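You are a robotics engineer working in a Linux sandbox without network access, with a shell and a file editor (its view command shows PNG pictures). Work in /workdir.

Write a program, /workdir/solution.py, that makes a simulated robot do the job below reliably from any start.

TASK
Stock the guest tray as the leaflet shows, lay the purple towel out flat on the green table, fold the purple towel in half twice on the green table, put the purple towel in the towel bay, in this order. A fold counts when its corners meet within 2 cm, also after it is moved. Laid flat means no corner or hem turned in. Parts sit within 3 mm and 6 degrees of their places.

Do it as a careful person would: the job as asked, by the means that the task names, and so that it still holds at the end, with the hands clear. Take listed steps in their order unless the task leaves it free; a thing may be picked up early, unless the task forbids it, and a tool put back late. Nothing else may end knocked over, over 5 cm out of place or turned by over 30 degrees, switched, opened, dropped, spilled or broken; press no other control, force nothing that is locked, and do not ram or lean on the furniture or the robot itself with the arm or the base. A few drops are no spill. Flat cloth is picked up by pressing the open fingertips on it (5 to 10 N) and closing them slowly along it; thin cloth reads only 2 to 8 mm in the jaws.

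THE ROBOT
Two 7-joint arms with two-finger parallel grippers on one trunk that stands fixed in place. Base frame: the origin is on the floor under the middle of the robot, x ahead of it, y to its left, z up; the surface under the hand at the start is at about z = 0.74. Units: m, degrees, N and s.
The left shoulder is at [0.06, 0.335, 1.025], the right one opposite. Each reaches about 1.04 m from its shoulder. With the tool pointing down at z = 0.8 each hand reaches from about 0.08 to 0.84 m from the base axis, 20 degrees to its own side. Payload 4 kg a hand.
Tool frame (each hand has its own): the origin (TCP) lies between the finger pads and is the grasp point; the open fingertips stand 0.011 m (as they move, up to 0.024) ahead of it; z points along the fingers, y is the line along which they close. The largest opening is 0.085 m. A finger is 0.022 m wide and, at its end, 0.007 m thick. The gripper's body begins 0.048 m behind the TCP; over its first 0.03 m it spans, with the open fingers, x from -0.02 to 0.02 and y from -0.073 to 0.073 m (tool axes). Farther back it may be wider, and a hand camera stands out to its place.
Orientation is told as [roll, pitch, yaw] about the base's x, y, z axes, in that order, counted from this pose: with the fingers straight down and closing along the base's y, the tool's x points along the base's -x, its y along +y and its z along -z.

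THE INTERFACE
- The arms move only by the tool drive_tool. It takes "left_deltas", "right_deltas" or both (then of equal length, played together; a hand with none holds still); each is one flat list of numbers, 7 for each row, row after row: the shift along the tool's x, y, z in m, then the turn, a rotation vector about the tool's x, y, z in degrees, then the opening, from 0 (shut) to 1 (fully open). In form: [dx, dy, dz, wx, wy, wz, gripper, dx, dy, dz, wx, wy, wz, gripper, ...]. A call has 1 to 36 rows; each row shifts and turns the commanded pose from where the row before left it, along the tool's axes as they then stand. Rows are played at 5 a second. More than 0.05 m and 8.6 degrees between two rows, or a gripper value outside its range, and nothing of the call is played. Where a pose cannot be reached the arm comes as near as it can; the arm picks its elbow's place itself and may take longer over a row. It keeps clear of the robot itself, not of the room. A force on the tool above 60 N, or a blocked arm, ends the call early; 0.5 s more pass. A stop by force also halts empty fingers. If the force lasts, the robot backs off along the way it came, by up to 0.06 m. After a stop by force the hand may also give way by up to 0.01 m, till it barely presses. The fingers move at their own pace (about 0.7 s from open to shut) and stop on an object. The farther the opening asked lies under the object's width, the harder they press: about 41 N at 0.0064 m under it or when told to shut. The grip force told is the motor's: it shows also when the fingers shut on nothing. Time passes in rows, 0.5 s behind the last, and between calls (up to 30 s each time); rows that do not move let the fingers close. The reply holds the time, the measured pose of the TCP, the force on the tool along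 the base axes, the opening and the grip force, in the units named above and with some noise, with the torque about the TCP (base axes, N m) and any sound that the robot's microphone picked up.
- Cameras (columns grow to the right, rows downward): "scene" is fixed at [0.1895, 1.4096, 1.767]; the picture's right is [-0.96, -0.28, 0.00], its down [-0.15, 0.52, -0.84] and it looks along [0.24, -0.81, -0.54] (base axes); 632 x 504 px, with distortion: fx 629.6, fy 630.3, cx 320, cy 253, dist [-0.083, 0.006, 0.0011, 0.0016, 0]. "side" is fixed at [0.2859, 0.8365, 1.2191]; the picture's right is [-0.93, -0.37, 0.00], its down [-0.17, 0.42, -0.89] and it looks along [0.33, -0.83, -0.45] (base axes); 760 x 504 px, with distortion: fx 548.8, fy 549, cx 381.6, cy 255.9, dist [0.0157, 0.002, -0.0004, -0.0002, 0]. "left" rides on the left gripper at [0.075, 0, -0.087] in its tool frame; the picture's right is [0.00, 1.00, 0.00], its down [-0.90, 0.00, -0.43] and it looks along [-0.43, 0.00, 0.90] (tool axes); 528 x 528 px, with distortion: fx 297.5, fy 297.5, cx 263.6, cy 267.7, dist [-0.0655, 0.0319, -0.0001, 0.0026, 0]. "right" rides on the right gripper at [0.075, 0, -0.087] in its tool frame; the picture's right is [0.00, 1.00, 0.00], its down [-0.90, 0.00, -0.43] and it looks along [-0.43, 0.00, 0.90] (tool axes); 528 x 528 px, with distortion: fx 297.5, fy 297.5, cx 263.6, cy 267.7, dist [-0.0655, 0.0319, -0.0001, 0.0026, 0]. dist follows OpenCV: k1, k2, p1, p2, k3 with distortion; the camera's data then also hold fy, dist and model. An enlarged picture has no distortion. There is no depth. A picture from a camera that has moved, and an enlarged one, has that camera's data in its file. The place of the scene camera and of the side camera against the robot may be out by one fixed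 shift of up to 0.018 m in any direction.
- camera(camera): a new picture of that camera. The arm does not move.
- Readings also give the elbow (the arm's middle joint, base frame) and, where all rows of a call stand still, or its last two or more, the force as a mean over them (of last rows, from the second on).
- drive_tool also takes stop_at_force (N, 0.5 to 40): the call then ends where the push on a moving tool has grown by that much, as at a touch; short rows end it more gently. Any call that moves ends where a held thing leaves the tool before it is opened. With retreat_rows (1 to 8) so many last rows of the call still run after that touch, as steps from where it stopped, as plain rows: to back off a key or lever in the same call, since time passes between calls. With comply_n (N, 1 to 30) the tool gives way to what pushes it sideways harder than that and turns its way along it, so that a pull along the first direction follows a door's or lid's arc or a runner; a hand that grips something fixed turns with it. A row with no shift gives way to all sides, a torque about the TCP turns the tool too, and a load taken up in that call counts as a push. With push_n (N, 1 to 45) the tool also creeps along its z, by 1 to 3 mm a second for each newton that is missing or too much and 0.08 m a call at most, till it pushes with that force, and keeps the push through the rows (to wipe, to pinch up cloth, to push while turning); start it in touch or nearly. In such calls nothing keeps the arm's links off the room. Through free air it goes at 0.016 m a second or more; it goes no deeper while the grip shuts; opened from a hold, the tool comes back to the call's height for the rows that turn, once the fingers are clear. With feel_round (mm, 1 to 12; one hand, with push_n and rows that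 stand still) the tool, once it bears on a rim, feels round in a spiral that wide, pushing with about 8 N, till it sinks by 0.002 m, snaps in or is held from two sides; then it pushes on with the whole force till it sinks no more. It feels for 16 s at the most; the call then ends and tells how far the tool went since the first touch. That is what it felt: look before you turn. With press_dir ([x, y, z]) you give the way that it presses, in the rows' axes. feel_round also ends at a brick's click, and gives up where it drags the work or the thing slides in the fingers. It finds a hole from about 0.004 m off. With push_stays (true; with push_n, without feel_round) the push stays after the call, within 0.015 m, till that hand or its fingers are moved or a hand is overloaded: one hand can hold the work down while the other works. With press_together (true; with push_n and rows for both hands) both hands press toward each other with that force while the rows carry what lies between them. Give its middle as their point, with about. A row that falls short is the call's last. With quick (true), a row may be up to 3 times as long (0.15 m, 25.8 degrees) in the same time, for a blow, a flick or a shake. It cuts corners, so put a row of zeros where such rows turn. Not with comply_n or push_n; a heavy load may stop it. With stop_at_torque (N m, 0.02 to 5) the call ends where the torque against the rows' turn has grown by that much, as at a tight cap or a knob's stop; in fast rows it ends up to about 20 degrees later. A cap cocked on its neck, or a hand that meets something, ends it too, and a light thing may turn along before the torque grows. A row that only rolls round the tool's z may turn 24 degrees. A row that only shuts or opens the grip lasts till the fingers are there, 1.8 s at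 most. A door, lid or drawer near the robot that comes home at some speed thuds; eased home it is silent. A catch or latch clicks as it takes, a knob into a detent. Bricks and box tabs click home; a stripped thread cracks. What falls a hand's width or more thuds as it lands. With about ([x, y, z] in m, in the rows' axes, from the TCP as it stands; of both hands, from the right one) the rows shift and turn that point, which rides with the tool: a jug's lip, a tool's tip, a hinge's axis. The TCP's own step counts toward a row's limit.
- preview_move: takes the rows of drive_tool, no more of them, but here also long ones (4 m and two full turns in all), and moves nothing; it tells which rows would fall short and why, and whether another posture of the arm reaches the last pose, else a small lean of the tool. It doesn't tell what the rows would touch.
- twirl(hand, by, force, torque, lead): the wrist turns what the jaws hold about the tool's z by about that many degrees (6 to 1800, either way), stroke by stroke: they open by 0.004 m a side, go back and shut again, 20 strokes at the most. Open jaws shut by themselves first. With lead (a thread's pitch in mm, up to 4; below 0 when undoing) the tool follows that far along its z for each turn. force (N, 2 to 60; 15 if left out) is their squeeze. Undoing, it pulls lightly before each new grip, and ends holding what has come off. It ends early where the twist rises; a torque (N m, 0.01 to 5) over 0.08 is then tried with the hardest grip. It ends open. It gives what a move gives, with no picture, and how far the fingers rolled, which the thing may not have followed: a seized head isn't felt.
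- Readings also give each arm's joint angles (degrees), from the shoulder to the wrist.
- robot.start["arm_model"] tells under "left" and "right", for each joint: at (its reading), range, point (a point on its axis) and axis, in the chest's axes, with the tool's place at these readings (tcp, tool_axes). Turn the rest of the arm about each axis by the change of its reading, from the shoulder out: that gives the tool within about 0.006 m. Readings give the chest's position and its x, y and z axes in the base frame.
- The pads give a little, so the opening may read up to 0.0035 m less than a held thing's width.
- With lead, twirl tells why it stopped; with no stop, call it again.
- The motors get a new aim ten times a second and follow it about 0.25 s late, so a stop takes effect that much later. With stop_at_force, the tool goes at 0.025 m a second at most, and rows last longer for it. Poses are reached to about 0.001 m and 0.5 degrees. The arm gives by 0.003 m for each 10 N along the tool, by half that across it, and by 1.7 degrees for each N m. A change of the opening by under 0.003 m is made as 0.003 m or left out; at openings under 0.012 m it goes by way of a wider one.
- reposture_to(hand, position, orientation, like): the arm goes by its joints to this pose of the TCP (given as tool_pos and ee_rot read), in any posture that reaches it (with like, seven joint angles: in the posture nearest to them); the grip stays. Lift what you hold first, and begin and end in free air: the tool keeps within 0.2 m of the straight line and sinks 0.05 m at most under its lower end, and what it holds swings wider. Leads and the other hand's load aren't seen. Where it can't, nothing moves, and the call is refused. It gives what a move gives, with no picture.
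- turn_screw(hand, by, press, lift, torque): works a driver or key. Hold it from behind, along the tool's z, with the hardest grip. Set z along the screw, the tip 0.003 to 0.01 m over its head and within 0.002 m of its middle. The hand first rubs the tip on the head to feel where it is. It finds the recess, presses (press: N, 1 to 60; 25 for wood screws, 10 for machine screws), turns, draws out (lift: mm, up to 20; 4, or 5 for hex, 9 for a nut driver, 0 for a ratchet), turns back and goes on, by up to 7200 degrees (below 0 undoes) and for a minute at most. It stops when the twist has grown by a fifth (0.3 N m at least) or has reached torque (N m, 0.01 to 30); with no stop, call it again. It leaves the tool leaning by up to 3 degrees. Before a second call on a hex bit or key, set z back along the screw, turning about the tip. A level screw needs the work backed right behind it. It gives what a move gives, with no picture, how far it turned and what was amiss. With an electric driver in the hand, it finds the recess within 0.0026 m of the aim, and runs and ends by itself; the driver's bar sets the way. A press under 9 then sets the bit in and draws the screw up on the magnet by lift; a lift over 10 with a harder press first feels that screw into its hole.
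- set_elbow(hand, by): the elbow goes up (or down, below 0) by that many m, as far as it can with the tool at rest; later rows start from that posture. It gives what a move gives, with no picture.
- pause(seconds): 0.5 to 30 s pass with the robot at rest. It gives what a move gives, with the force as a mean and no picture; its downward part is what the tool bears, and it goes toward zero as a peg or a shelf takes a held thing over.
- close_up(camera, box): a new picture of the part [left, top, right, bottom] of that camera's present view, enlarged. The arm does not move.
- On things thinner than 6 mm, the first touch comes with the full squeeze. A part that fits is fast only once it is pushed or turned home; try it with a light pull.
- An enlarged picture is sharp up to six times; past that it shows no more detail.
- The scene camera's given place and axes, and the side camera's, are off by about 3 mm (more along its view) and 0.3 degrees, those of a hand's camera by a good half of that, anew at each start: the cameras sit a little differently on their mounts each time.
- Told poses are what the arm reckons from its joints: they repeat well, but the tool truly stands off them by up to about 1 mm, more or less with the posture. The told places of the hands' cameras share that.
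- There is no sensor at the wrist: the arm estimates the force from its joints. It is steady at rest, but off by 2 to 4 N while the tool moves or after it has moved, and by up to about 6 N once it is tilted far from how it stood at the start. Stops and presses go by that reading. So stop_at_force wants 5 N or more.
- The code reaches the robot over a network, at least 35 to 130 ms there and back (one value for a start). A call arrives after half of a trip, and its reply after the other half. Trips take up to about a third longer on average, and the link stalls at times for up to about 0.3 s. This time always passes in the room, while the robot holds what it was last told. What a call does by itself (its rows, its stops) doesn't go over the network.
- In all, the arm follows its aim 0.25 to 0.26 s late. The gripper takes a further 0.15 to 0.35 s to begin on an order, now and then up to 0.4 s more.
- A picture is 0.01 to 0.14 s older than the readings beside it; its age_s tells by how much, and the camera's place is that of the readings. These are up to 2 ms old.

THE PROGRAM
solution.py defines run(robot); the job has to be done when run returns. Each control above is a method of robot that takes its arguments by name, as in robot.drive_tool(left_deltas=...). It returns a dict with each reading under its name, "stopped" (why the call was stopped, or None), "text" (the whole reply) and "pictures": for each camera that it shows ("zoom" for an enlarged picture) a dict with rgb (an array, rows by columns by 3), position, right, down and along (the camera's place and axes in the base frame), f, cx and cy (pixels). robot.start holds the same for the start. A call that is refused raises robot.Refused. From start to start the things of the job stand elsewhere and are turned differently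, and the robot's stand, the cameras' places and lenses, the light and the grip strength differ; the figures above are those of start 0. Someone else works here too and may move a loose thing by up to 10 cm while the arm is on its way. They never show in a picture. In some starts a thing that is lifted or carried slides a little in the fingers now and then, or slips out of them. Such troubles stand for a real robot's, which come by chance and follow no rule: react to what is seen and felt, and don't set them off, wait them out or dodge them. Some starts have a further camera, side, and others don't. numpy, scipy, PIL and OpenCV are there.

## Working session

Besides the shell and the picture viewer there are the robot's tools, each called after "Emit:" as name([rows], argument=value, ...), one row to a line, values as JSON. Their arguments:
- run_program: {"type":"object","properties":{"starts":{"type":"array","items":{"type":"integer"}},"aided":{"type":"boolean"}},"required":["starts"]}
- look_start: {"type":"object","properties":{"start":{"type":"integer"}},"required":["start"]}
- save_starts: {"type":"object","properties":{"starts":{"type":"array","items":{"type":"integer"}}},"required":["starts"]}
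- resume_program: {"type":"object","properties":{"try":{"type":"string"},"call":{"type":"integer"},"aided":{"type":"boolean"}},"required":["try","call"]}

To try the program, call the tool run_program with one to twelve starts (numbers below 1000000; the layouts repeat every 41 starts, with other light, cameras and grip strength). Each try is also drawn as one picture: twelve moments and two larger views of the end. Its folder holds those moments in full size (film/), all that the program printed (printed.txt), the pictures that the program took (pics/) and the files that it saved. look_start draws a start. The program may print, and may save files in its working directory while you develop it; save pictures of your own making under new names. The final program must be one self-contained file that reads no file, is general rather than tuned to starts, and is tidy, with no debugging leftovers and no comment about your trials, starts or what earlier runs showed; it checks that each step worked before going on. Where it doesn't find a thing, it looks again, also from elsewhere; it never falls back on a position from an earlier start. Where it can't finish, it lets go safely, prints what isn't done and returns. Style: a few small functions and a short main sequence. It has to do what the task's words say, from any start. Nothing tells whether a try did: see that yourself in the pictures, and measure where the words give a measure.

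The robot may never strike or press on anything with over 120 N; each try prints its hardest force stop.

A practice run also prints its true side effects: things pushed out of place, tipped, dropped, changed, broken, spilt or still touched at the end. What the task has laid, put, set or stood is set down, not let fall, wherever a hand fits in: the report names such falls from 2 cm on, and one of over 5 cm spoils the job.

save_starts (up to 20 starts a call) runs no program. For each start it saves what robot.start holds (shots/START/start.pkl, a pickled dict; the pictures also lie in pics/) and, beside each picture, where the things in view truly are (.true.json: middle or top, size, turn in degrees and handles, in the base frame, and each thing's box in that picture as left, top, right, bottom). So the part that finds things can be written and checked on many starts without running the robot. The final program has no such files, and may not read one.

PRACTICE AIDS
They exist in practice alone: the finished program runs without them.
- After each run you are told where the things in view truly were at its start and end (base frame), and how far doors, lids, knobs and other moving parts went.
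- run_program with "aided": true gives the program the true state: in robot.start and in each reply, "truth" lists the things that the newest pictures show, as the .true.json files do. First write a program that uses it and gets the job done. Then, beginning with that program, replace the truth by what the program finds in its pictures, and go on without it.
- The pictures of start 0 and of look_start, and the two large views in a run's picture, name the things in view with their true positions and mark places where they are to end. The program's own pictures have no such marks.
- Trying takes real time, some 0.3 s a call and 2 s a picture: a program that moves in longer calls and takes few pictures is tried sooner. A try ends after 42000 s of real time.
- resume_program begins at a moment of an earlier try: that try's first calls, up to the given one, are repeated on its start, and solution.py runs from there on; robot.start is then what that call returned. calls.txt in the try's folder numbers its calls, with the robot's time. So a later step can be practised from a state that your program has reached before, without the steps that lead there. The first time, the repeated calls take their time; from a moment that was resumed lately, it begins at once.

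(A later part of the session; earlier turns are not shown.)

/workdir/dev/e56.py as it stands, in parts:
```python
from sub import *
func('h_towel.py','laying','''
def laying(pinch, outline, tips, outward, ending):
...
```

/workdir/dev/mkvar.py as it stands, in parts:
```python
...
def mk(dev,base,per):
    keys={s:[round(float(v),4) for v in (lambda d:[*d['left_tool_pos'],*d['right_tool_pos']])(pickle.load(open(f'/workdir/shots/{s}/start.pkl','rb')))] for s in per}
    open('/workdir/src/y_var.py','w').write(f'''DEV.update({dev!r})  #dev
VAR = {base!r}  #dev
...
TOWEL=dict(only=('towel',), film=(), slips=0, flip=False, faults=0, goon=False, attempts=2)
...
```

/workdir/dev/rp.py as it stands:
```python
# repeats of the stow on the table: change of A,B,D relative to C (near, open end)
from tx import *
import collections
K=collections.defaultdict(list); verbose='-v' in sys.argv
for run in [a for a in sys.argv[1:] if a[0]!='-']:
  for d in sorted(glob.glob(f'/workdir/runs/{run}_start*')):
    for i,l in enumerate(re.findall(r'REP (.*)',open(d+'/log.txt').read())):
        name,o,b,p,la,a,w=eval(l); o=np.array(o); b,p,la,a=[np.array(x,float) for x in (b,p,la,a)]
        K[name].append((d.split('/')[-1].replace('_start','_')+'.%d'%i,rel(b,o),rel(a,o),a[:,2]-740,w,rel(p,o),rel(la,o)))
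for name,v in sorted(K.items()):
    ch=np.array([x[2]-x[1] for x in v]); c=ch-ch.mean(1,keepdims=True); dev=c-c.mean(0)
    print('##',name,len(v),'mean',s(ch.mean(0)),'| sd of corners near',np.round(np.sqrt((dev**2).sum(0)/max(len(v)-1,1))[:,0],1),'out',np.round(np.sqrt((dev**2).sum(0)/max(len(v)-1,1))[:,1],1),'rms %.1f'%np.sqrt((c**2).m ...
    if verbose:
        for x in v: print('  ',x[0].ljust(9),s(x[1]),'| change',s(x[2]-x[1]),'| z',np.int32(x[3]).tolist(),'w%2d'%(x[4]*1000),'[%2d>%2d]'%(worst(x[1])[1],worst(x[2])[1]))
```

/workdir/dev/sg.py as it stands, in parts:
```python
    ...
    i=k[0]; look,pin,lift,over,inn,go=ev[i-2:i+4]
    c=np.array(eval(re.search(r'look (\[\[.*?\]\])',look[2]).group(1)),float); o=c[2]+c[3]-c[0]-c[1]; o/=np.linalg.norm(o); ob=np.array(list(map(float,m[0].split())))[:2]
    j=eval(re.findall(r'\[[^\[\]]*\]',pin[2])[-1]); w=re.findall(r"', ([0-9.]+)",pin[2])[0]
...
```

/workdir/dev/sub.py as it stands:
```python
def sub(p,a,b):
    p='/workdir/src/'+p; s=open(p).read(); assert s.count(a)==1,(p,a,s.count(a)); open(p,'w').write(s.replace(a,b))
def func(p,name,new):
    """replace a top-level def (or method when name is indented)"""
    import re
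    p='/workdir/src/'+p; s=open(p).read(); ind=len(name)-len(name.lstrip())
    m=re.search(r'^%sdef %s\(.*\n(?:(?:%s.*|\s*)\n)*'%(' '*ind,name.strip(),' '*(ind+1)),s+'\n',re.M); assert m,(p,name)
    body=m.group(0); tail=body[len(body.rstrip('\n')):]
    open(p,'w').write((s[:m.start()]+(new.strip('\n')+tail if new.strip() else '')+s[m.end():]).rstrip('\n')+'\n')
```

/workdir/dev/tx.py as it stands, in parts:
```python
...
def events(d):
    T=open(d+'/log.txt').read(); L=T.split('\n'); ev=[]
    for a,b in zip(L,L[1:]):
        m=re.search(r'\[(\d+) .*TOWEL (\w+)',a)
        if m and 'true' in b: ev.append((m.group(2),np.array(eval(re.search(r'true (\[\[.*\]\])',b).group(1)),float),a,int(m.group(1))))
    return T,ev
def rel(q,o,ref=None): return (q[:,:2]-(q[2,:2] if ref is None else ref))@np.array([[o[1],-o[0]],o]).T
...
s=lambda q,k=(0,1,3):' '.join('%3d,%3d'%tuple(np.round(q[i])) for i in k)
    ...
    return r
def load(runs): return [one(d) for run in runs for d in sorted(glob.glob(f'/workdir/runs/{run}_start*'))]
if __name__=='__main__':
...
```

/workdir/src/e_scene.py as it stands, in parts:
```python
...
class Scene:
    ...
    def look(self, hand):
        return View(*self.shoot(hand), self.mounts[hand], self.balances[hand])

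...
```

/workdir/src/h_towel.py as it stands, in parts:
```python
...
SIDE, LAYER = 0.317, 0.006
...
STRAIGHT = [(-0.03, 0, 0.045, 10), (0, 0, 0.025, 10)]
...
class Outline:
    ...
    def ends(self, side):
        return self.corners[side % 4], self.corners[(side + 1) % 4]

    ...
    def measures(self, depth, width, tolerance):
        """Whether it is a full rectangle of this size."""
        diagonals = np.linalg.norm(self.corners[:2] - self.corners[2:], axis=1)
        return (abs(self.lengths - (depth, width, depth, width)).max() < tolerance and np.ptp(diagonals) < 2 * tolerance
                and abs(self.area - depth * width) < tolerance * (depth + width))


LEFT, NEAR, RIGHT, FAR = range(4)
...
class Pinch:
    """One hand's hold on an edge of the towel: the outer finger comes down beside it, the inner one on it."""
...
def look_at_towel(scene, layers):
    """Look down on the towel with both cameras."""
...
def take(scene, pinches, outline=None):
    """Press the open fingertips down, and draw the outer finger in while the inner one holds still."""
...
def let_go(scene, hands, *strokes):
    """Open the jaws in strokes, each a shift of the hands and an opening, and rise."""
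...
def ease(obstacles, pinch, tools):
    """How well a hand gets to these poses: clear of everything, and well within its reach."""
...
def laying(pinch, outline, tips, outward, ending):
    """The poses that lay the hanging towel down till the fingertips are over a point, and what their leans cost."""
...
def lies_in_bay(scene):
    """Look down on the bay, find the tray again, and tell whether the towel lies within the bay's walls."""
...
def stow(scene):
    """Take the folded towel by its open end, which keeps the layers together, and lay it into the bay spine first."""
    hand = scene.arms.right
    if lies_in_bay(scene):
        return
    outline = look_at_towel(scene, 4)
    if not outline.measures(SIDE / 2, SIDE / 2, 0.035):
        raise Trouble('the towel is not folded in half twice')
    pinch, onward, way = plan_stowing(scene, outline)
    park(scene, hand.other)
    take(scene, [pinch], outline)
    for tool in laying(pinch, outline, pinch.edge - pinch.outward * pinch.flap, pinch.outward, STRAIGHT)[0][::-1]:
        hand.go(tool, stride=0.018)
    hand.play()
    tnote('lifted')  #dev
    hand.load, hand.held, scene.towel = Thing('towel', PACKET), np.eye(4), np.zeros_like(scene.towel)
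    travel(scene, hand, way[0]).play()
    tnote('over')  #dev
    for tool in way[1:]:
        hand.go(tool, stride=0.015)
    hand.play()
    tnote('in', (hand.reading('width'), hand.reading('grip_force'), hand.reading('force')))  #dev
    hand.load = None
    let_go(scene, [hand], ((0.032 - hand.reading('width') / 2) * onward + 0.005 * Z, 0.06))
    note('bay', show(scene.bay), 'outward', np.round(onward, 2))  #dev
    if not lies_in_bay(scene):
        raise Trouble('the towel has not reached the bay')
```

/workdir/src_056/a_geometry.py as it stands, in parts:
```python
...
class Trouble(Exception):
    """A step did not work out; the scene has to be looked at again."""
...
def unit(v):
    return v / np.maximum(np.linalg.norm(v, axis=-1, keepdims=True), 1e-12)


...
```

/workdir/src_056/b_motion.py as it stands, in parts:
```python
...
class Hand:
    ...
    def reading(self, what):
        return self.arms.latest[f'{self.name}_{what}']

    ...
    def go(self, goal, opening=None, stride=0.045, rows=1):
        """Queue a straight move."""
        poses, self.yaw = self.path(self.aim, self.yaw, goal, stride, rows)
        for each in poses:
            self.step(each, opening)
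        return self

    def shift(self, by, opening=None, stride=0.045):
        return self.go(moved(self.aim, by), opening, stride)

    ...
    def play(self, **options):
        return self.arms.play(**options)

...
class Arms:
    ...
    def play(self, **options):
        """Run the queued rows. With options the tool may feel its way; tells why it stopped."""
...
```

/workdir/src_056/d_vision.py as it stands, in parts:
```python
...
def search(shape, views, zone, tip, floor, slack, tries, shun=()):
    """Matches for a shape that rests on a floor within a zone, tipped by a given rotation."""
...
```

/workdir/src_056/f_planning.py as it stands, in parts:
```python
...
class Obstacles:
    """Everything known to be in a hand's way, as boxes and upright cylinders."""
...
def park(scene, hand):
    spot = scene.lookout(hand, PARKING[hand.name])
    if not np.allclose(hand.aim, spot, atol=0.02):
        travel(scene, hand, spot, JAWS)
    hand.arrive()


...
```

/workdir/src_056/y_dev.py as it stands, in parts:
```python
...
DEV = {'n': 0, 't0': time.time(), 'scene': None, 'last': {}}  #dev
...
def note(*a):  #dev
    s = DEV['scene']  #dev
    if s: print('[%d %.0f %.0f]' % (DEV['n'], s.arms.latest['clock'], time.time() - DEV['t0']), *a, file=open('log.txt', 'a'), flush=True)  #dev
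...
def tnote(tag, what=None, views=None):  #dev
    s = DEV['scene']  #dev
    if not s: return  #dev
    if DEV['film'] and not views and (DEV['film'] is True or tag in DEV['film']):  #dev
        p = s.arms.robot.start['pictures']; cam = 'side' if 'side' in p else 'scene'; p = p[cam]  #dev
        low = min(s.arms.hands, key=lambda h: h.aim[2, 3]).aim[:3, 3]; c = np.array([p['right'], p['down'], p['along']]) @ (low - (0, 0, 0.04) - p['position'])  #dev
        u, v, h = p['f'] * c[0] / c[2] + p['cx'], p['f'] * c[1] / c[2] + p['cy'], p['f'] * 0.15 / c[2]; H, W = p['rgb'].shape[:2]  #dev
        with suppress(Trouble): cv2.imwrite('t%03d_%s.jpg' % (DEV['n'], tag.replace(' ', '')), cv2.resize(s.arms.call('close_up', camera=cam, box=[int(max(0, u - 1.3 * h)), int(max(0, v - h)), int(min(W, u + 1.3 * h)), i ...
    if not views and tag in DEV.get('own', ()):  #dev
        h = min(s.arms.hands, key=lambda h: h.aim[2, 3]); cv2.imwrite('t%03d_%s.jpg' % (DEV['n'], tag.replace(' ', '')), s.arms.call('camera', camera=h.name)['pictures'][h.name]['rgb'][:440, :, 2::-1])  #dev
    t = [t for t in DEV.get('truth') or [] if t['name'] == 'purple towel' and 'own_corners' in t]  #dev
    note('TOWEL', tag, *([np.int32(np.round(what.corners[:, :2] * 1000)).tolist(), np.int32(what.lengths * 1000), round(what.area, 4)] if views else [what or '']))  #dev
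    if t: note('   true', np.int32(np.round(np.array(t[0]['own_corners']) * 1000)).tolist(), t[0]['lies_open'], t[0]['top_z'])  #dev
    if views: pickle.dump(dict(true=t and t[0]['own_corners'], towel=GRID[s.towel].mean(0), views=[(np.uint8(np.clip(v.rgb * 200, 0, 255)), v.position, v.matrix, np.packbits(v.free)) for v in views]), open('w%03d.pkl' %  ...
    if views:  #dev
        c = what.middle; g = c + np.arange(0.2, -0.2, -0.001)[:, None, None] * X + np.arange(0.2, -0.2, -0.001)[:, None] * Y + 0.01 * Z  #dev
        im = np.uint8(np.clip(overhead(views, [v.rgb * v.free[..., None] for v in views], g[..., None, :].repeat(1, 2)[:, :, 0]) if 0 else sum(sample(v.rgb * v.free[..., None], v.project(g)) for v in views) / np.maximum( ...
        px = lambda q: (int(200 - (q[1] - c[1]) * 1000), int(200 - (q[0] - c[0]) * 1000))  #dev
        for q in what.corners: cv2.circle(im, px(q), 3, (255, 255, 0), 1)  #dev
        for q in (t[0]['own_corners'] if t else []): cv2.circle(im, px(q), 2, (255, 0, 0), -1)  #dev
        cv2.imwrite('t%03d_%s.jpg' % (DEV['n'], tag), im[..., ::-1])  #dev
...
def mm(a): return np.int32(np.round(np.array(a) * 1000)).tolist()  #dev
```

View /workdir/view/a.png

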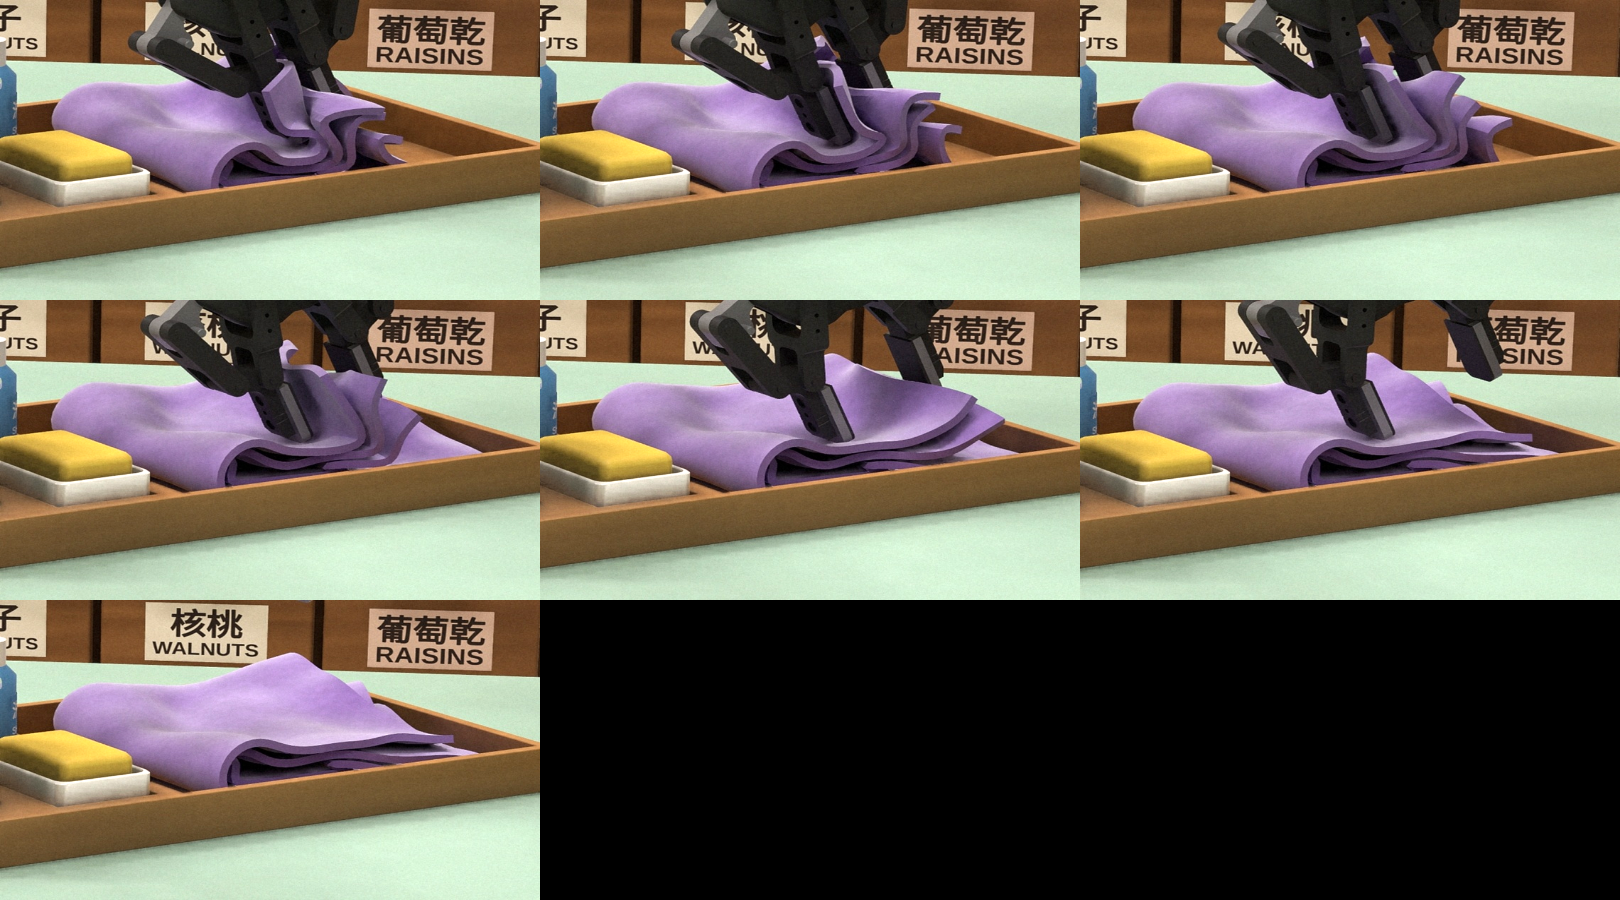

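```bash
cd /workdir; cat > dev/sp.py <<'EOF'
# where the spine ended in the bay against the change of the corners
from tx import *
for run in sys.argv[1:]:
  for d in sorted(glob.glob(f'/workdir/runs/{run}_start*')):
    T,ev=events(d); k=[i for i,e in enumerate(ev) if e[0]=='lifted']; m=re.findall(r'bay \[(.*?)\] yaw (\S+) .*outward \[(.*)\]',T); st=[e for e in ev if e[0]=='stowed']
    if not k or not m or not st: continue
    i=k[0]; look,pin,lift,over,inn,go=ev[i-2:i+4]
    C=lambda e:np.array(eval(re.search(r'(\[\[.*?\]\])',e[2]).group(1)),float)
    c=C(look); o=c[2]+c[3]-c[0]-c[1]; L=np.linalg.norm(o)/2; o/=2*L; ob=np.array(list(map(float,m[0][2].split())))[:2]; bay=np.array(list(map(float,m[0][0].split())))[:2]
    q=np.sort((C(st[0])-bay)@ob); ch=rel(go[1],ob)-rel(look[1],o); own=(go[1][:,:2]-bay)@ob; t=(look[1][:,:2]-c.mean(0))@o
    print(d.split('/')[-1].replace('_start','_').ljust(7),'L%d'%L,'spine %4d %4d (%+d)'%(q[0],q[1],(q[0]+q[1]+L)/2),'moved ABCD',np.int32(own-t),'ch',s(ch),'top',re.findall(r'true \[\[.*\]\] \S+ (\S+)',T)[-1],re.findall(r'stow options \[.*?\] (.*)',T)[0].replace(' ',''))
EOF
cd dev; python3 sp.py 053 054 055 056
```

```text
053_12  L150 spine  -72  -67 (+5) moved ABCD [3 0 4 4] ch  -2, -2   3, -6  -3,  0 top 0.79 [[0,9],[0,9],[0,9],[0,-22]]
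053_30  L144 spine  -71  -69 (+1) moved ABCD [-1 -1 16  8] ch   5,-17   7,-18   1, -7 top 0.793 [[0,9],[0,9],[0,9],[0,-28]]
053_34  L136 spine  -80  -51 (+2) moved ABCD [-4 -8  2  0] ch   2, -7   8,-10   2, -3 top 0.788 [[0,9],[0,9],[13,9],[13,-25]]
053_36  L133 spine  -68  -50 (+6) moved ABCD [ 7  0 10  7] ch   4, -3   8,-11   2, -2 top 0.789 [[0,9],[0,9],[15,9],[15,-16]]
053_4   L135 spine  -68  -50 (+8) moved ABCD [-2 -8  2  0] ch   3, -5   8,-11   5, -2 top 0.791 [[0,9],[0,9],[15,9],[16,-2]]
053_7   L150 spine  -71  -69 (+4) moved ABCD [ 7  8 13  9] ch   0, -5  -1, -5   1, -3 top 0.786 [[0,9],[0,9],[0,9],[0,-24]]
053_8   L150 spine  -74  -48 (+13) moved ABCD [-11  -8  -1  -7] ch   2,-10  -3, -7   1, -6 top 0.806 [[0,9],[0,9],[13,9],[13,-4]]
054_0   L151 spine  -89  -60 (+1) moved ABCD [-7 -9  4  0] ch  -3,-12   0,-15  -2, -6 top 0.787 [[0,9],[0,9],[0,9],[0,-25],[0,-25]]
054_14  L157 spine  -82  -79 (-2) moved ABCD [1 0 4 5] ch  -3, -2   0, -4  -1,  1 top 0.787 [[0,9],[0,9],[-14,9],[-14,-19],[-10,-19]]
054_2   L158 spine  -77  -74 (+3) moved ABCD [ 2 -2 11  0] ch  -1, -9   1,-14   1,-12 top 0.79 [[0,9],[0,9],[0,9],[0,-24],[0,-24],[0,-24]]
054_21  L158 spine  -73  -71 (+6) moved ABCD [-2  1 12 11] ch   6,-15   5,-11  -1, -1 top 0.79 [[0,9],[0,9],[0,9],[0,-19],[0,-19]]
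054_32  L158 spine  -90  -75 (-4) moved ABCD [ 0 -2 -6  0] ch  -5,  6  -4,  4  -3,  6 top 0.791 [[0,9],[0,9],[0,9],[0,-24],[0,-24]]
054_38  L160 spine  -88  -59 (+6) moved ABCD [-1 -3  0  4] ch   1, -2   3, -5   1,  4 top 0.785 [[0,9],[0,9],[0,9],[0,-24],[0,-24]]
054_5   L160 spine  -85  -69 (+2) moved ABCD [-4 -5  0  0] ch   0, -3   3, -4   0,  1 top 0.79 [[0,9],[0,9],[0,9],[0,0],[0,0],[0,-24]]
055_1   L152 spine  -86  -56 (+4) moved ABCD [ 1 -3 -1  4] ch  -3,  3   2, -2  -3,  6 top 0.783 [[0,9],[0,9],[0,9],[0,-24],[0,-24]]
055_16  L152 spine  -84  -64 (+2) moved ABCD [ 0 -3  3  8] ch   0, -4   2, -7  -2,  5 top 0.79 [[0,9],[0,9],[0,9],[0,-24],[0,-24]]
055_17  L150 spine  -80  -64 (+2) moved ABCD [ 1  4 14  9] ch  -1,-14  -5,-10  -2, -6 top 0.787 [[0,9],[0,9],[0,9],[0,-24],[0,-24],[0,-24]]
055_18  L151 spine  -86  -77 (-6) moved ABCD [ 3  0  2 10] ch  -3,  1  -1, -2  -3,  7 top 0.785 [[0,9],[0,9],[0,9],[0,-24],[0,-24],[0,-24]]
055_19  L152 spine  -85  -58 (+4) moved ABCD [ 4  2  1 12] ch  -4,  3  -1,  1  -4, 11 top 0.788 [[0,9],[0,9],[0,9],[0,-25],[0,-25]]
055_6   L158 spine  -87  -55 (+7) moved ABCD [-11  -6  -5   0] ch  -2, -5   2, -1  -3,  6 top 0.784 [[0,9],[0,9],[0,9],[0,-24],[0,-24]]
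055_9   L155 spine  -77  -65 (+6) moved ABCD [ 4  2 11 17] ch   5, -7   3, -9  -2,  6 top 0.783 [[0,9],[0,9],[0,9],[0,-24],[0,-24]]
056_335 L158 spine  -80  -74 (+1) moved ABCD [13 11 12 17] ch  -1,  1   0, -1  -3,  6 top 0.783 [[0,9],[0,9],[0,9],[0,-24],[0,-24]]
056_339 L157 spine  -75  -62 (+9) moved ABCD [-8 -6 21 -9] ch   4,-30   6,-28   6,-31 top 0.789 [[0,9],[0,9],[0,9],[0,-24],[0,-24]]
056_343 L161 spine  -82  -70 (+3) moved ABCD [ 0 -5 19 14] ch   7,-20  10,-25   3, -5 top 0.781 [[0,-4],[0,-4],[0,-15],[0,-24],[0,-24]]
056_352 L157 spine  -72  -64 (+10) moved ABCD [ 2  4 13  8] ch  -1,-11  -5, -9   0, -4 top 0.784 [[0,9],[0,9],[0,9],[0,-24],[0,-24]]
056_358 L160 spine  -73  -59 (+13) moved ABCD [ 7  2  9 15] ch  -1, -2   3, -7  -3,  6 top 0.786 [[0,9],[0,9],[0,9],[0,-24],[0,-24]]
056_362 L156 spine  -86  -70 (+0) moved ABCD [-7 -4 -2  3] ch   0, -5  -1, -2  -3,  7 top 0.784 [[0,9],[0,9],[0,9],[0,-24],[0,-24]]
056_364 L152 spine  -78  -62 (+5) moved ABCD [ 1 -2 11 16] ch  -1,-10   3,-14  -1,  5 top 0.782 [[0,9],[0,9],[0,9],[0,-24],[0,-24]]
```

```bash
cd /workdir/dev; cat > ../src/y_trial.py <<'EOF'
def true_corners():  #dev
    return mm([t for t in DEV.get('truth') or [] if t['name'] == 'purple towel' and 'own_corners' in t][0]['own_corners'])  #dev
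def trial(scene):  #dev
    hand = scene.arms.right; plan = VAR.pop('plan')  #dev
    for name in plan:  #dev
        V = dict(VAR, **VAR['kinds'][name])  #dev
        outline = look_at_towel(scene, 4); before = true_corners()  #dev
        if not outline.measures(SIDE / 2, SIDE / 2, 0.07): return  #dev
        outward = right = unit(np.mean(outline.ends(RIGHT), axis=0) - np.mean(outline.ends(LEFT), axis=0))  #dev
        edge = outline.edge(outline.middle + V['offset'] * outline.outward(NEAR), outward); obstacles = Obstacles(scene)  #dev
        pinch = max([Pinch(hand, edge, outward, sense, V['bite'], 4) for sense in (1, -1)], key=lambda p: ease(obstacles, p, [p.start]))  #dev
        park(scene, hand.other)  #dev
        take(scene, [pinch]); pinched = true_corners(); width = hand.reading('width')  #dev
        tips = pinch.edge - pinch.outward * pinch.flap  #dev
        for tool in laying(pinch, outline, tips, outward, STRAIGHT)[0][::-1]: hand.go(tool, stride=0.018)  #dev
        hand.shift(0.04 * Z); hand.play()  #dev
        goal = tips + outward * (0.003 - V['land'] / 2) + np.cross(Z, outward) * 0.005  #dev
        way = laying(pinch, outline, goal, outward, [(a + V['land'] * k, *b) for k, a, *b in V['ending']])[0]  #dev
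        hand.go(way[0]).play()  #dev
        for i, tool in enumerate(way[1:]):  #dev
            hand.go(tool, stride=0.015)  #dev
            if V.get('film'): hand.play(); DEV['film'] = True; tnote('s%d%s' % (i, name)); DEV['film'] = ()  #dev
        hand.play(); laid = true_corners()  #dev
        let_go(scene, [hand], ((0.032 - hand.reading('width') / 2) * outward + 0.005 * Z, 0.06))  #dev
        note('REP', repr((name, np.round(right[:2], 3).tolist(), before, pinched, laid, true_corners(), round(width, 4))), '#', mm(goal + V['land'] * outward), mm(tips))  #dev
    look_at_towel(scene, 4)  #dev
    if VAR.get('stop'): raise Trouble('trial over')  #dev
EOF
python3 - <<'EOF'
from sub import *
sub('h_towel.py',"    hand = scene.arms.right\n    if lies_in_bay(scene):","    hand = scene.arms.right\n    if VAR.get('plan'): trial(scene)  #dev\n    if lies_in_bay(scene):")
EOF
cat > e60.py <<'EOF'
from mkvar import *
E=[(0,-0.03,0.018,0.045,10),(1,-0.005,0.018,0.025,-25),(1,0,-0.005,0.025,-25)]
A=[(0,-0.055,0.018,0.095,10),(1,-0.025,0.018,0.06,10),(1,-0.005,0.018,0.025,-25),(1,0,-0.005,0.025,-25)]
kinds=dict(b=dict(),d=dict(land=0.025),a=dict(land=0.01,ending=A),o=dict(land=0.015,offset=0.036,bite=0.06))
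P={0:'bdao',5:'daob',2:'aobd',21:'obda',14:'dbao',38:'adob',32:'oadb'}
mk(dict(TOWEL,attempts=1),dict(offset=0.024,bite=0.064,land=0,ending=E,kinds=kinds,stop=True),{s:dict(plan=list(p+p[0]),film=s in(0,5)) for s,p in P.items()})
EOF
python3 e60.py
```

```text
2131 solution.py
```

Emit:
run_program(starts=[0,5,2,21,14,38,32], aided=true)

```text
start 0: the program ran to its end; ended at 255 s after 147 calls; force stops 0; side effects: none; picture: runs/060_start0/film.png
truly, at the start (base frame, m): guest tray middle [0.596, -0.404, 0.753], turned 20.0 degrees; green rinsing cup middle [0.565, 0.404, 0.784], turned -92.0 degrees; green cup lid middle [0.408, 0.394, 0.761], turned 3.0 degrees; shampoo bottle middle [0.641, 0.286, 0.79], turned -92.0 degrees; body wash bottle middle [0.571, 0.289, 0.79], turned -92.0 degrees; white soap dish middle [0.366, 0.254, 0.755], turned 50.0 degrees; yellow soap bar middle [0.492, 0.306, 0.759], turned -92.0 degrees; toothbrush box middle [0.651, 0.421, 0.827], turned -92.0 degrees; toothbrush box middle [0.649, 0.361, 0.827], turned -92.0 degrees; purple towel middle [0.604, 0.005, 0.754], its own corners [[0.731, 0.129, 0.743], [0.484, 0.175, 0.744], [0.489, -0.117, 0.743], [0.687, -0.168, 0.758]], 62% lying open; green table top [0.72, 0.0, 0.74], turned -90.0 degrees; towel bay top [0.619, -0.47, 0.745], turned 20.0 degrees; grey parts board middle [0.529, 0.35, 0.753], turned -92.0 degrees; leaflet middle [0.874, 0.087, 0.873], turned -105.0 degrees
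truly, at the end (base frame, m): guest tray middle [0.596, -0.404, 0.753], turned 20.0 degrees; green rinsing cup middle [0.565, 0.404, 0.784], turned -92.0 degrees; green cup lid middle [0.408, 0.394, 0.761], turned 3.0 degrees; shampoo bottle middle [0.641, 0.286, 0.79], turned -92.0 degrees; body wash bottle middle [0.571, 0.289, 0.79], turned -92.0 degrees; white soap dish middle [0.366, 0.254, 0.755], turned 50.0 degrees; yellow soap bar middle [0.492, 0.306, 0.759], turned -92.0 degrees; toothbrush box middle [0.651, 0.421, 0.827], turned -92.0 degrees; toothbrush box middle [0.649, 0.361, 0.827], turned -92.0 degrees; purple towel middle [0.439, -0.091, 0.753], its own corners [[0.341, -0.13, 0.753], [0.349, -0.12, 0.763], [0.343, -0.145, 0.743], [0.34, -0.154, 0.748]], 27% lying open; green table top [0.72, 0.0, 0.74], turned -90.0 degrees; towel bay top [0.619, -0.47, 0.745], turned 20.0 degrees; grey parts board middle [0.529, 0.35, 0.753], turned -92.0 degrees
Trouble: trial over
Stopped (too many attempts). Not done: put the towel in the bay

start 5: the program ran to its end; ended at 256 s after 147 calls; force stops 0; side effects: none; picture: runs/060_start5/film.png
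truly, at the start (base frame, m): guest tray middle [0.642, -0.515, 0.753], turned 14.0 degrees; green rinsing cup middle [0.568, 0.348, 0.784], turned -94.0 degrees; green cup lid middle [0.478, 0.355, 0.761], turned -94.0 degrees; shampoo bottle middle [0.639, 0.227, 0.79], turned -94.0 degrees; body wash bottle middle [0.569, 0.233, 0.79], turned -94.0 degrees; white soap dish middle [0.376, 0.197, 0.755], turned 112.0 degrees; yellow soap bar middle [0.491, 0.253, 0.759], turned -94.0 degrees; toothbrush box middle [0.654, 0.362, 0.827], turned -94.0 degrees; toothbrush box middle [0.65, 0.302, 0.827], turned -94.0 degrees; purple towel middle [0.581, -0.08, 0.754], its own corners [[0.712, 0.039, 0.743], [0.466, 0.093, 0.744], [0.463, -0.199, 0.743], [0.659, -0.255, 0.758]], 63% lying open; green table top [0.72, -0.05, 0.74], turned -90.0 degrees; towel bay top [0.659, -0.583, 0.745], turned 14.0 degrees; grey parts board middle [0.529, 0.296, 0.753], turned -94.0 degrees
truly, at the end (base frame, m): guest tray middle [0.642, -0.515, 0.753], turned 14.0 degrees; green rinsing cup middle [0.568, 0.348, 0.784], turned -94.0 degrees; green cup lid middle [0.478, 0.355, 0.761], turned -94.0 degrees; shampoo bottle middle [0.639, 0.227, 0.79], turned -94.0 degrees; body wash bottle middle [0.569, 0.233, 0.79], turned -94.0 degrees; white soap dish middle [0.376, 0.197, 0.755], turned 112.0 degrees; yellow soap bar middle [0.491, 0.253, 0.759], turned -94.0 degrees; toothbrush box middle [0.654, 0.362, 0.827], turned -94.0 degrees; toothbrush box middle [0.65, 0.302, 0.827], turned -94.0 degrees; purple towel middle [0.434, -0.198, 0.755], its own corners [[0.342, -0.247, 0.754], [0.347, -0.233, 0.762], [0.347, -0.261, 0.743], [0.341, -0.265, 0.75]], 27% lying open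; green table top [0.72, -0.05, 0.74], turned -90.0 degrees; towel bay top [0.659, -0.583, 0.745], turned 14.0 degrees; grey parts board middle [0.529, 0.296, 0.753], turned -94.0 degrees
truly, parts that move: brown carton front bottom flap turns from 90 (shut) to 0 (open) degrees: 0 at the start, 0 to 0 on the way, 0 at the end
Trouble: trial over
Stopped (too many attempts). Not done: put the towel in the bay

start 2: the program ran to its end; ended at 301 s after 129 calls; force stops 0; side effects: none; picture: runs/060_start2/film.png
truly, at the start (base frame, m): guest tray middle [0.523, -0.495, 0.753], turned -97.0 degrees; green rinsing cup middle [0.317, 0.295, 0.784], turned -155.0 degrees; green cup lid middle [0.405, 0.251, 0.761], turned -93.0 degrees; shampoo bottle middle [0.569, 0.128, 0.79], turned -93.0 degrees; body wash bottle middle [0.499, 0.132, 0.79], turned -93.0 degrees; white soap dish middle [0.34, 0.154, 0.756], turned -93.0 degrees; yellow soap bar middle [0.42, 0.15, 0.759], turned -93.0 degrees; toothbrush box middle [0.58, 0.263, 0.827], turned -93.0 degrees; toothbrush box middle [0.578, 0.203, 0.827], turned -93.0 degrees; purple towel middle [0.531, -0.154, 0.754], its own corners [[0.681, -0.061, 0.743], [0.449, 0.036, 0.744], [0.393, -0.25, 0.743], [0.577, -0.341, 0.758]], 63% lying open; green table top [0.67, -0.15, 0.74], turned -90.0 degrees; towel bay top [0.453, -0.487, 0.745], turned -97.0 degrees; grey parts board middle [0.457, 0.194, 0.753], turned -93.0 degrees
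truly, at the end (base frame, m): guest tray middle [0.523, -0.495, 0.753], turned -97.0 degrees; green rinsing cup middle [0.317, 0.295, 0.784], turned -155.0 degrees; green cup lid middle [0.405, 0.251, 0.761], turned -93.0 degrees; shampoo bottle middle [0.569, 0.128, 0.79], turned -93.0 degrees; body wash bottle middle [0.499, 0.132, 0.79], turned -93.0 degrees; white soap dish middle [0.34, 0.154, 0.756], turned -93.0 degrees; yellow soap bar middle [0.42, 0.15, 0.759], turned -93.0 degrees; toothbrush box middle [0.58, 0.263, 0.827], turned -93.0 degrees; toothbrush box middle [0.578, 0.203, 0.827], turned -93.0 degrees; purple towel middle [0.387, -0.266, 0.754], its own corners [[0.289, -0.31, 0.754], [0.297, -0.287, 0.762], [0.284, -0.301, 0.743], [0.285, -0.319, 0.745]], 28% lying open; green table top [0.67, -0.15, 0.74], turned -90.0 degrees; towel bay top [0.453, -0.487, 0.745], turned -97.0 degrees; grey parts board middle [0.457, 0.194, 0.753], turned -93.0 degrees
Trouble: trial over
Stopped (too many attempts). Not done: put the towel in the bay

start 21: the program ran to its end; ended at 233 s after 110 calls; force stops 0; side effects: none; picture: runs/060_start21/film.png
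truly, at the start (base frame, m): guest tray middle [0.656, -0.427, 0.753], turned -40.0 degrees; green rinsing cup middle [0.609, 0.399, 0.784], turned -94.0 degrees; green cup lid middle [0.519, 0.405, 0.761], turned -94.0 degrees; shampoo bottle middle [0.441, 0.27, 0.79], turned 14.0 degrees; body wash bottle middle [0.454, 0.411, 0.79], turned 168.0 degrees; white soap dish middle [0.404, 0.348, 0.754], turned 180.0 degrees; yellow soap bar middle [0.533, 0.304, 0.759], turned -94.0 degrees; toothbrush box middle [0.695, 0.414, 0.827], turned -94.0 degrees; toothbrush box middle [0.692, 0.354, 0.827], turned -94.0 degrees; purple towel middle [0.626, 0.025, 0.754], its own corners [[0.754, 0.147, 0.743], [0.508, 0.196, 0.744], [0.51, -0.095, 0.743], [0.707, -0.148, 0.758]], 63% lying open; green table top [0.77, 0.0, 0.74], turned -90.0 degrees; towel bay top [0.611, -0.48, 0.745], turned -40.0 degrees; grey parts board middle [0.571, 0.346, 0.753], turned -94.0 degrees
truly, at the end (base frame, m): guest tray middle [0.656, -0.427, 0.753], turned -40.0 degrees; green rinsing cup middle [0.609, 0.399, 0.784], turned -94.0 degrees; green cup lid middle [0.519, 0.405, 0.761], turned -94.0 degrees; shampoo bottle middle [0.441, 0.27, 0.79], turned 14.0 degrees; body wash bottle middle [0.454, 0.411, 0.79], turned 168.0 degrees; white soap dish middle [0.404, 0.348, 0.754], turned 180.0 degrees; yellow soap bar middle [0.533, 0.304, 0.759], turned -94.0 degrees; toothbrush box middle [0.695, 0.414, 0.827], turned -94.0 degrees; toothbrush box middle [0.692, 0.354, 0.827], turned -94.0 degrees; purple towel middle [0.476, -0.132, 0.754], its own corners [[0.38, -0.171, 0.755], [0.381, -0.145, 0.76], [0.389, -0.204, 0.743], [0.38, -0.196, 0.746]], 27% lying open;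 green table top [0.77, 0.0, 0.74], turned -90.0 degrees; towel bay top [0.611, -0.48, 0.745], turned -40.0 degrees; grey parts board middle [0.571, 0.346, 0.753], turned -94.0 degrees
truly, parts that move: brown carton front bottom flap turns from 90 (shut) to 0 (open) degrees: 0 at the start, 0 to 0 on the way, 0 at the end
Trouble: trial over
Stopped (too many attempts). Not done: put the towel in the bay

start 14: the program ran to its end; ended at 171 s after 67 calls; force stops 0; side effects: none; picture: runs/060_start14/film.png
truly, at the start (base frame, m): guest tray middle [0.658, -0.42, 0.753], turned -7.0 degrees; green rinsing cup middle [0.596, 0.429, 0.784], turned -94.0 degrees; green cup lid middle [0.506, 0.435, 0.761], turned -94.0 degrees; shampoo bottle middle [0.423, 0.468, 0.79], turned -126.0 degrees; body wash bottle middle [0.597, 0.313, 0.79], turned -94.0 degrees; white soap dish middle [0.412, 0.344, 0.756], turned -172.0 degrees; yellow soap bar middle [0.518, 0.334, 0.759], turned -94.0 degrees; toothbrush box middle [0.682, 0.442, 0.827], turned -94.0 degrees; toothbrush box middle [0.677, 0.382, 0.827], turned -94.0 degrees; purple towel middle [0.626, 0.077, 0.754], its own corners [[0.759, 0.194, 0.743], [0.515, 0.253, 0.744], [0.505, -0.039, 0.743], [0.7, -0.099, 0.758]], 63% lying open; green table top [0.77, 0.05, 0.74], turned -90.0 degrees; towel bay top [0.649, -0.489, 0.745], turned -7.0 degrees; grey parts board middle [0.557, 0.376, 0.753], turned -94.0 degrees
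truly, at the end (base frame, m): guest tray middle [0.658, -0.42, 0.753], turned -7.0 degrees; green rinsing cup middle [0.596, 0.429, 0.784], turned -94.0 degrees; green cup lid middle [0.506, 0.435, 0.761], turned -94.0 degrees; shampoo bottle middle [0.423, 0.468, 0.79], turned -126.0 degrees; body wash bottle middle [0.597, 0.313, 0.79], turned -94.0 degrees; white soap dish middle [0.412, 0.344, 0.756], turned -172.0 degrees; yellow soap bar middle [0.518, 0.334, 0.759], turned -94.0 degrees; toothbrush box middle [0.682, 0.442, 0.827], turned -94.0 degrees; toothbrush box middle [0.677, 0.382, 0.827], turned -94.0 degrees; purple towel middle [0.541, 0.035, 0.744], its own corners [[0.678, 0.213, 0.743], [0.405, 0.18, 0.743], [0.398, -0.133, 0.743], [0.714, -0.101, 0.743]], 98% lying open; green table top [0.77, 0.05, 0.74], turned -90.0 degrees; towel bay top [0.649, -0.489, 0.745], turned -7.0 degrees; grey parts board middle [0.557, 0.376, 0.753], turned -94.0 degrees
truly, parts that move: brown carton back bottom flap turns from 90 (shut) to 0 (open) degrees: 0 at the start, 0 to 0 on the way, 0 at the end; brown carton front bottom flap turns from 90 (shut) to 0 (open) degrees: 0 at the start, 0 to 0 on the way, 0 at the end
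Trouble: the towel does not lie flat
Stopped (too many attempts). Not done: lay the towel flat and fold it; fold the towel again; put the towel in the bay

start 38: the program ran to its end; ended at 236 s after 110 calls; force stops 0; side effects: none; picture: runs/060_start38/film.png
truly, at the start (base frame, m): guest tray middle [0.478, -0.4, 0.753], turned -85.0 degrees; green rinsing cup middle [0.506, 0.326, 0.784], turned -90.0 degrees; green cup lid middle [0.416, 0.326, 0.761], turned -90.0 degrees; shampoo bottle middle [0.586, 0.211, 0.79], turned -90.0 degrees; body wash bottle middle [0.322, 0.388, 0.783], turned 103.0 degrees; white soap dish middle [0.327, 0.226, 0.756], turned 54.0 degrees; yellow soap bar middle [0.436, 0.226, 0.759], turned -90.0 degrees; toothbrush box middle [0.591, 0.346, 0.827], turned -90.0 degrees; toothbrush box middle [0.591, 0.286, 0.827], turned -90.0 degrees; purple towel middle [0.471, -0.061, 0.754], its own corners [[0.574, 0.082, 0.743], [0.323, 0.085, 0.744], [0.379, -0.202, 0.743], [0.583, -0.217, 0.758]], 62% lying open; green table top [0.67, -0.05, 0.74], turned -90.0 degrees; towel bay top [0.408, -0.406, 0.745], turned -85.0 degrees; grey parts board middle [0.471, 0.271, 0.753], turned -90.0 degrees; leaflet middle [0.808, -0.073, 0.873], turned -97.0 degrees
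truly, at the end (base frame, m): guest tray middle [0.478, -0.4, 0.753], turned -85.0 degrees; green rinsing cup middle [0.506, 0.326, 0.784], turned -90.0 degrees; green cup lid middle [0.416, 0.326, 0.761], turned -90.0 degrees; shampoo bottle middle [0.586, 0.211, 0.79], turned -90.0 degrees; body wash bottle middle [0.322, 0.388, 0.783], turned 103.0 degrees; white soap dish middle [0.327, 0.226, 0.756], turned 54.0 degrees; yellow soap bar middle [0.436, 0.226, 0.759], turned -90.0 degrees; toothbrush box middle [0.591, 0.346, 0.827], turned -90.0 degrees; toothbrush box middle [0.591, 0.286, 0.827], turned -90.0 degrees; purple towel middle [0.376, -0.156, 0.754], its own corners [[0.277, -0.185, 0.752], [0.286, -0.17, 0.765], [0.279, -0.209, 0.743], [0.272, -0.206, 0.749]], 27% lying open; green table top [0.67, -0.05, 0.74], turned -90.0 degrees; towel bay top [0.408, -0.406, 0.745], turned -85.0 degrees; grey parts board middle [0.471, 0.271, 0.753], turned -90.0 degrees
Trouble: the fingers missed the towel
Stopped (too many attempts). Not done: put the towel in the bay

start 32: the program ran to its end; ended at 270 s after 116 calls; force stops 0; side effects: none; picture: runs/060_start32/film.png
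truly, at the start (base frame, m): guest tray middle [0.493, -0.419, 0.753], turned 20.0 degrees; green rinsing cup middle [0.503, 0.411, 0.784], turned -99.0 degrees; green cup lid middle [0.337, 0.44, 0.761], turned 85.0 degrees; shampoo bottle middle [0.565, 0.286, 0.79], turned -99.0 degrees; body wash bottle middle [0.495, 0.296, 0.79], turned -99.0 degrees; white soap dish middle [0.306, 0.298, 0.756], turned -124.0 degrees; yellow soap bar middle [0.418, 0.323, 0.759], turned -99.0 degrees; toothbrush box middle [0.59, 0.419, 0.827], turned -99.0 degrees; toothbrush box middle [0.581, 0.359, 0.827], turned -99.0 degrees; purple towel middle [0.488, -0.018, 0.754], its own corners [[0.629, 0.089, 0.743], [0.389, 0.165, 0.744], [0.359, -0.125, 0.743], [0.55, -0.199, 0.758]], 62% lying open; green table top [0.67, 0.0, 0.74], turned -90.0 degrees; towel bay top [0.516, -0.485, 0.745], turned 20.0 degrees; grey parts board middle [0.46, 0.362, 0.753], turned -99.0 degrees; leaflet middle [0.825, -0.069, 0.873], turned -84.0 degrees
truly, at the end (base frame, m): guest tray middle [0.493, -0.419, 0.753], turned 20.0 degrees; green rinsing cup middle [0.503, 0.411, 0.784], turned -99.0 degrees; green cup lid middle [0.337, 0.44, 0.761], turned 85.0 degrees; shampoo bottle middle [0.565, 0.286, 0.79], turned -99.0 degrees; body wash bottle middle [0.495, 0.296, 0.79], turned -99.0 degrees; white soap dish middle [0.306, 0.298, 0.756], turned -124.0 degrees; yellow soap bar middle [0.418, 0.323, 0.759], turned -99.0 degrees; toothbrush box middle [0.59, 0.419, 0.827], turned -99.0 degrees; toothbrush box middle [0.581, 0.359, 0.827], turned -99.0 degrees; purple towel middle [0.38, -0.125, 0.755], its own corners [[0.276, -0.147, 0.753], [0.284, -0.124, 0.761], [0.278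, -0.162, 0.743], [0.274, -0.156, 0.748]], 27% lying open; green table top [0.67, 0.0, 0.74], turned -90.0 degrees; towel bay top [0.516, -0.485, 0.745], turned 20.0 degrees; grey parts board middle [0.46, 0.362, 0.753], turned -99.0 degrees
Trouble: trial over
Stopped (too many attempts). Not done: put the towel in the bay
```

```bash
cd /workdir/dev; python3 rp.py 060 -v; python3 tx.py 060 | cut -c1-110
```

```text
## a 7 mean  -2, -3  -1, -6  -2,  2 | sd of corners near [1.4 1.9 1.  1.7] out [2.5 2.8 3.5 2.2] rms 3.1
   060_0.2     5, -1  -2, -4   2,  7 | change   2, -9   1,-11  -2,  1 | z [14, 21, 3, 9] w12 [12>23]
   060_2.0     4,  5  -3, -3   4, -4 | change  -3,  4  -3,  1   0,  6 | z [12, 23, 3, 9] w12 [10>13]
   060_2.4    -6,  9  -4,-13  -4, 14 | change  -2, -2  -5, -5  -2,  3 | z [14, 22, 3, 5] w14 [26>34]
   060_21.3   18,-12  21,-25   9,  1 | change  -2,-11   0,-18  -1, -1 | z [12, 19, 3, 9] w12 [33>47]
   060_32.1    8,  5   3, -1   2,  6 | change  -2,  2   1, -4  -1,  3 | z [12, 24, 3, 7] w11 [ 9>14]
   060_38.0    5,  6  -3,  0   4, -2 | change  -2, -2  -3, -2  -5,  7 | z [14, 24, 3, 8] w12 [10>10]
   060_5.1     4,  9  -8, 13  -1, 12 | change  -3, -1   1, -6  -4, -2 | z [11, 19, 3, 7] w13 [15>11]
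## b 7 mean   3,-10   2,-12   3, -3 | sd of corners near [1.6 2.3 2.8 2.3] out [2.9 4.1 5.6 3. ] rms 4.8
   060_0.0     7,  8  -2,  4   6,  2 | change  -1, -7  -1, -7  -3,  2 | z [14, 21, 3, 8] w12 [10> 9]
   060_0.4     8,-10   1,-18   1, 10 | change  -3, -5  -2, -7   0, -1 | z [13, 23, 3, 8] w12 [28>35]
   060_2.2    -4,  7  -6,-10   0,  6 | change   0,  2  -1,  0  -1,  5 | z [13, 22, 3, 6] w12 [17>21]
   060_21.1    8, -4   8,-10   4, -2 | change   6,-11   8,-15   2,  0 | z [13, 20, 3, 8] w12 [12>29]
   060_32.3    2,  5   9,-14  -1,  7 | change   5, -9  -1,-11   7,-10 | z [14, 21, 3, 8] w13 [23>26]
   060_38.3    2,  4  -1,-10   2,  8 | change   7,-25   6,-30   5,-10 | z [13, 25, 3, 9] w12 [17>39]
   060_5.3    -1,  7  -6,  3  -7, 12 | change   6,-12   7,-18   8, -6 | z [14, 21, 3, 9] w13 [13>21]
## d 7 mean   0, -2   1, -4   1,  3 | sd of corners near [1.4 1.3 1.2 1.6] out [1.3 3.1 3.4 1.2] rms 2.4
   060_0.1     6,  1  -3, -3   3,  4 | change  -1, -3   0, -1   0,  3 | z [14, 21, 3, 9] w13 [ 9>12]
   060_2.3    -5,  9  -5,-10  -2, 11 | change   1,  1  -1, -1   1,  4 | z [13, 22, 3, 5] w13 [21>26]
   060_21.2   17,-12  20,-21   6, -1 | change   0, -1   0, -5   3,  2 | z [12, 20, 3, 9] w12 [29>33]
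   060_32.2    4,  8   5, -4  -1,  9 | change  -2, -4   3,-11   0, -2 | z [13, 21, 3, 8] w12 [14>23]
   060_38.1    2,  4  -6, -3  -2,  5 | change   3, -2   3,  0   2,  2 | z [13, 24, 3, 8] w12 [10> 9]
   060_5.0     5,  4  -6,  9   5,  2 | change   0,  4   0,  5  -4, 10 | z [12, 18, 3, 8] w11 [13>15]
   060_5.4     5, -5   2,-15   1,  6 | change   2, -8   3,-13   4, -1 | z [14, 22, 3, 10] w12 [21>32]
## o 8 mean   0, -4   1, -8   0,  1 | sd of corners near [2.  1.3 1.3 1.5] out [2.3 1.7 3.  2. ] rms 3.1
   060_0.3     8,-10   0,-15   0,  8 | change   0,  0   1, -3   2,  2 | z [12, 23, 3, 7] w12 [23>28]
   060_2.1     1,  9  -6, -2   4,  2 | change  -5, -2   1, -8  -4,  4 | z [14, 23, 3, 8] w12 [13>17]
   060_21.0    6,  9   7,  2   3,  1 | change   1,-13   0,-12   1, -3 | z [13, 20, 3, 8] w12 [10>12]
   060_21.4   18,-21  25,-41   8,  1 | change   3, -7   3,-12   3, -5 | z [15, 20, 3, 6] w11 [47>59]
   060_32.0    4,  8   0,  3   1, -1 | change   4, -3   3, -4   1,  7 | z [13, 23, 3, 8] w11 [ 9> 9]
   060_32.4    7, -3  14,-22   6, -1 | change   2, -9   0,-14   0, -2 | z [13, 21, 3, 8] w11 [26>38]
   060_38.2    5,  4  -2, -3  -2,  7 | change  -3,  0   2, -7   3,  1 | z [14, 25, 3, 8] w12 [ 9>17]
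   060_5.2     1,  8  -7,  7  -5, 10 | change  -2, -1   2, -4  -2,  2 | z [11, 20, 3, 5] w12 [11>13]
060_0   d1 T1 l1  AB,DC   4, 13   3,  2 | aim  -1, 13 | ABD   7,  8  -2,  4   6,  2 zB 23 [ 9 10] {plan=[b, d,
060_14  d5 T1 {plan=[d, b, a, o, d], film=False}
060_2   d3 T1 l1  AB,DC   2,  7   2, -5 | aim  -3,  5 | ABD   4,  5  -3, -3   4, -4 zB 22 [10 10] {plan=[a, o,
060_21  d1 T1 l1  AB,DC  -7, 13   1,  1 | aim   2, 13 | ABD   6,  9   7,  2   3,  1 zB 22 [ 8 10] {plan=[o, b,
060_32  d2 T1 r1  AB,DC  -4, 12  -1, -1 | aim   0, 12 | ABD   4,  8   0,  3   1, -1 zB 24 [ 9  9] {plan=[o, a,
060_38  d2 T1 l1  AB,DC   0,  8   1, -3 | aim  -3,  8 | ABD   5,  6  -3,  0   4, -2 zB 24 [10 10] {plan=[a, d,
060_5   d1 T1 l1  AB,DC   3, 14   2,  2 | aim  -2, 14 | ABD   5,  4  -5,  9   5,  2 zB 20 [12 13] {plan=[d, a,
```

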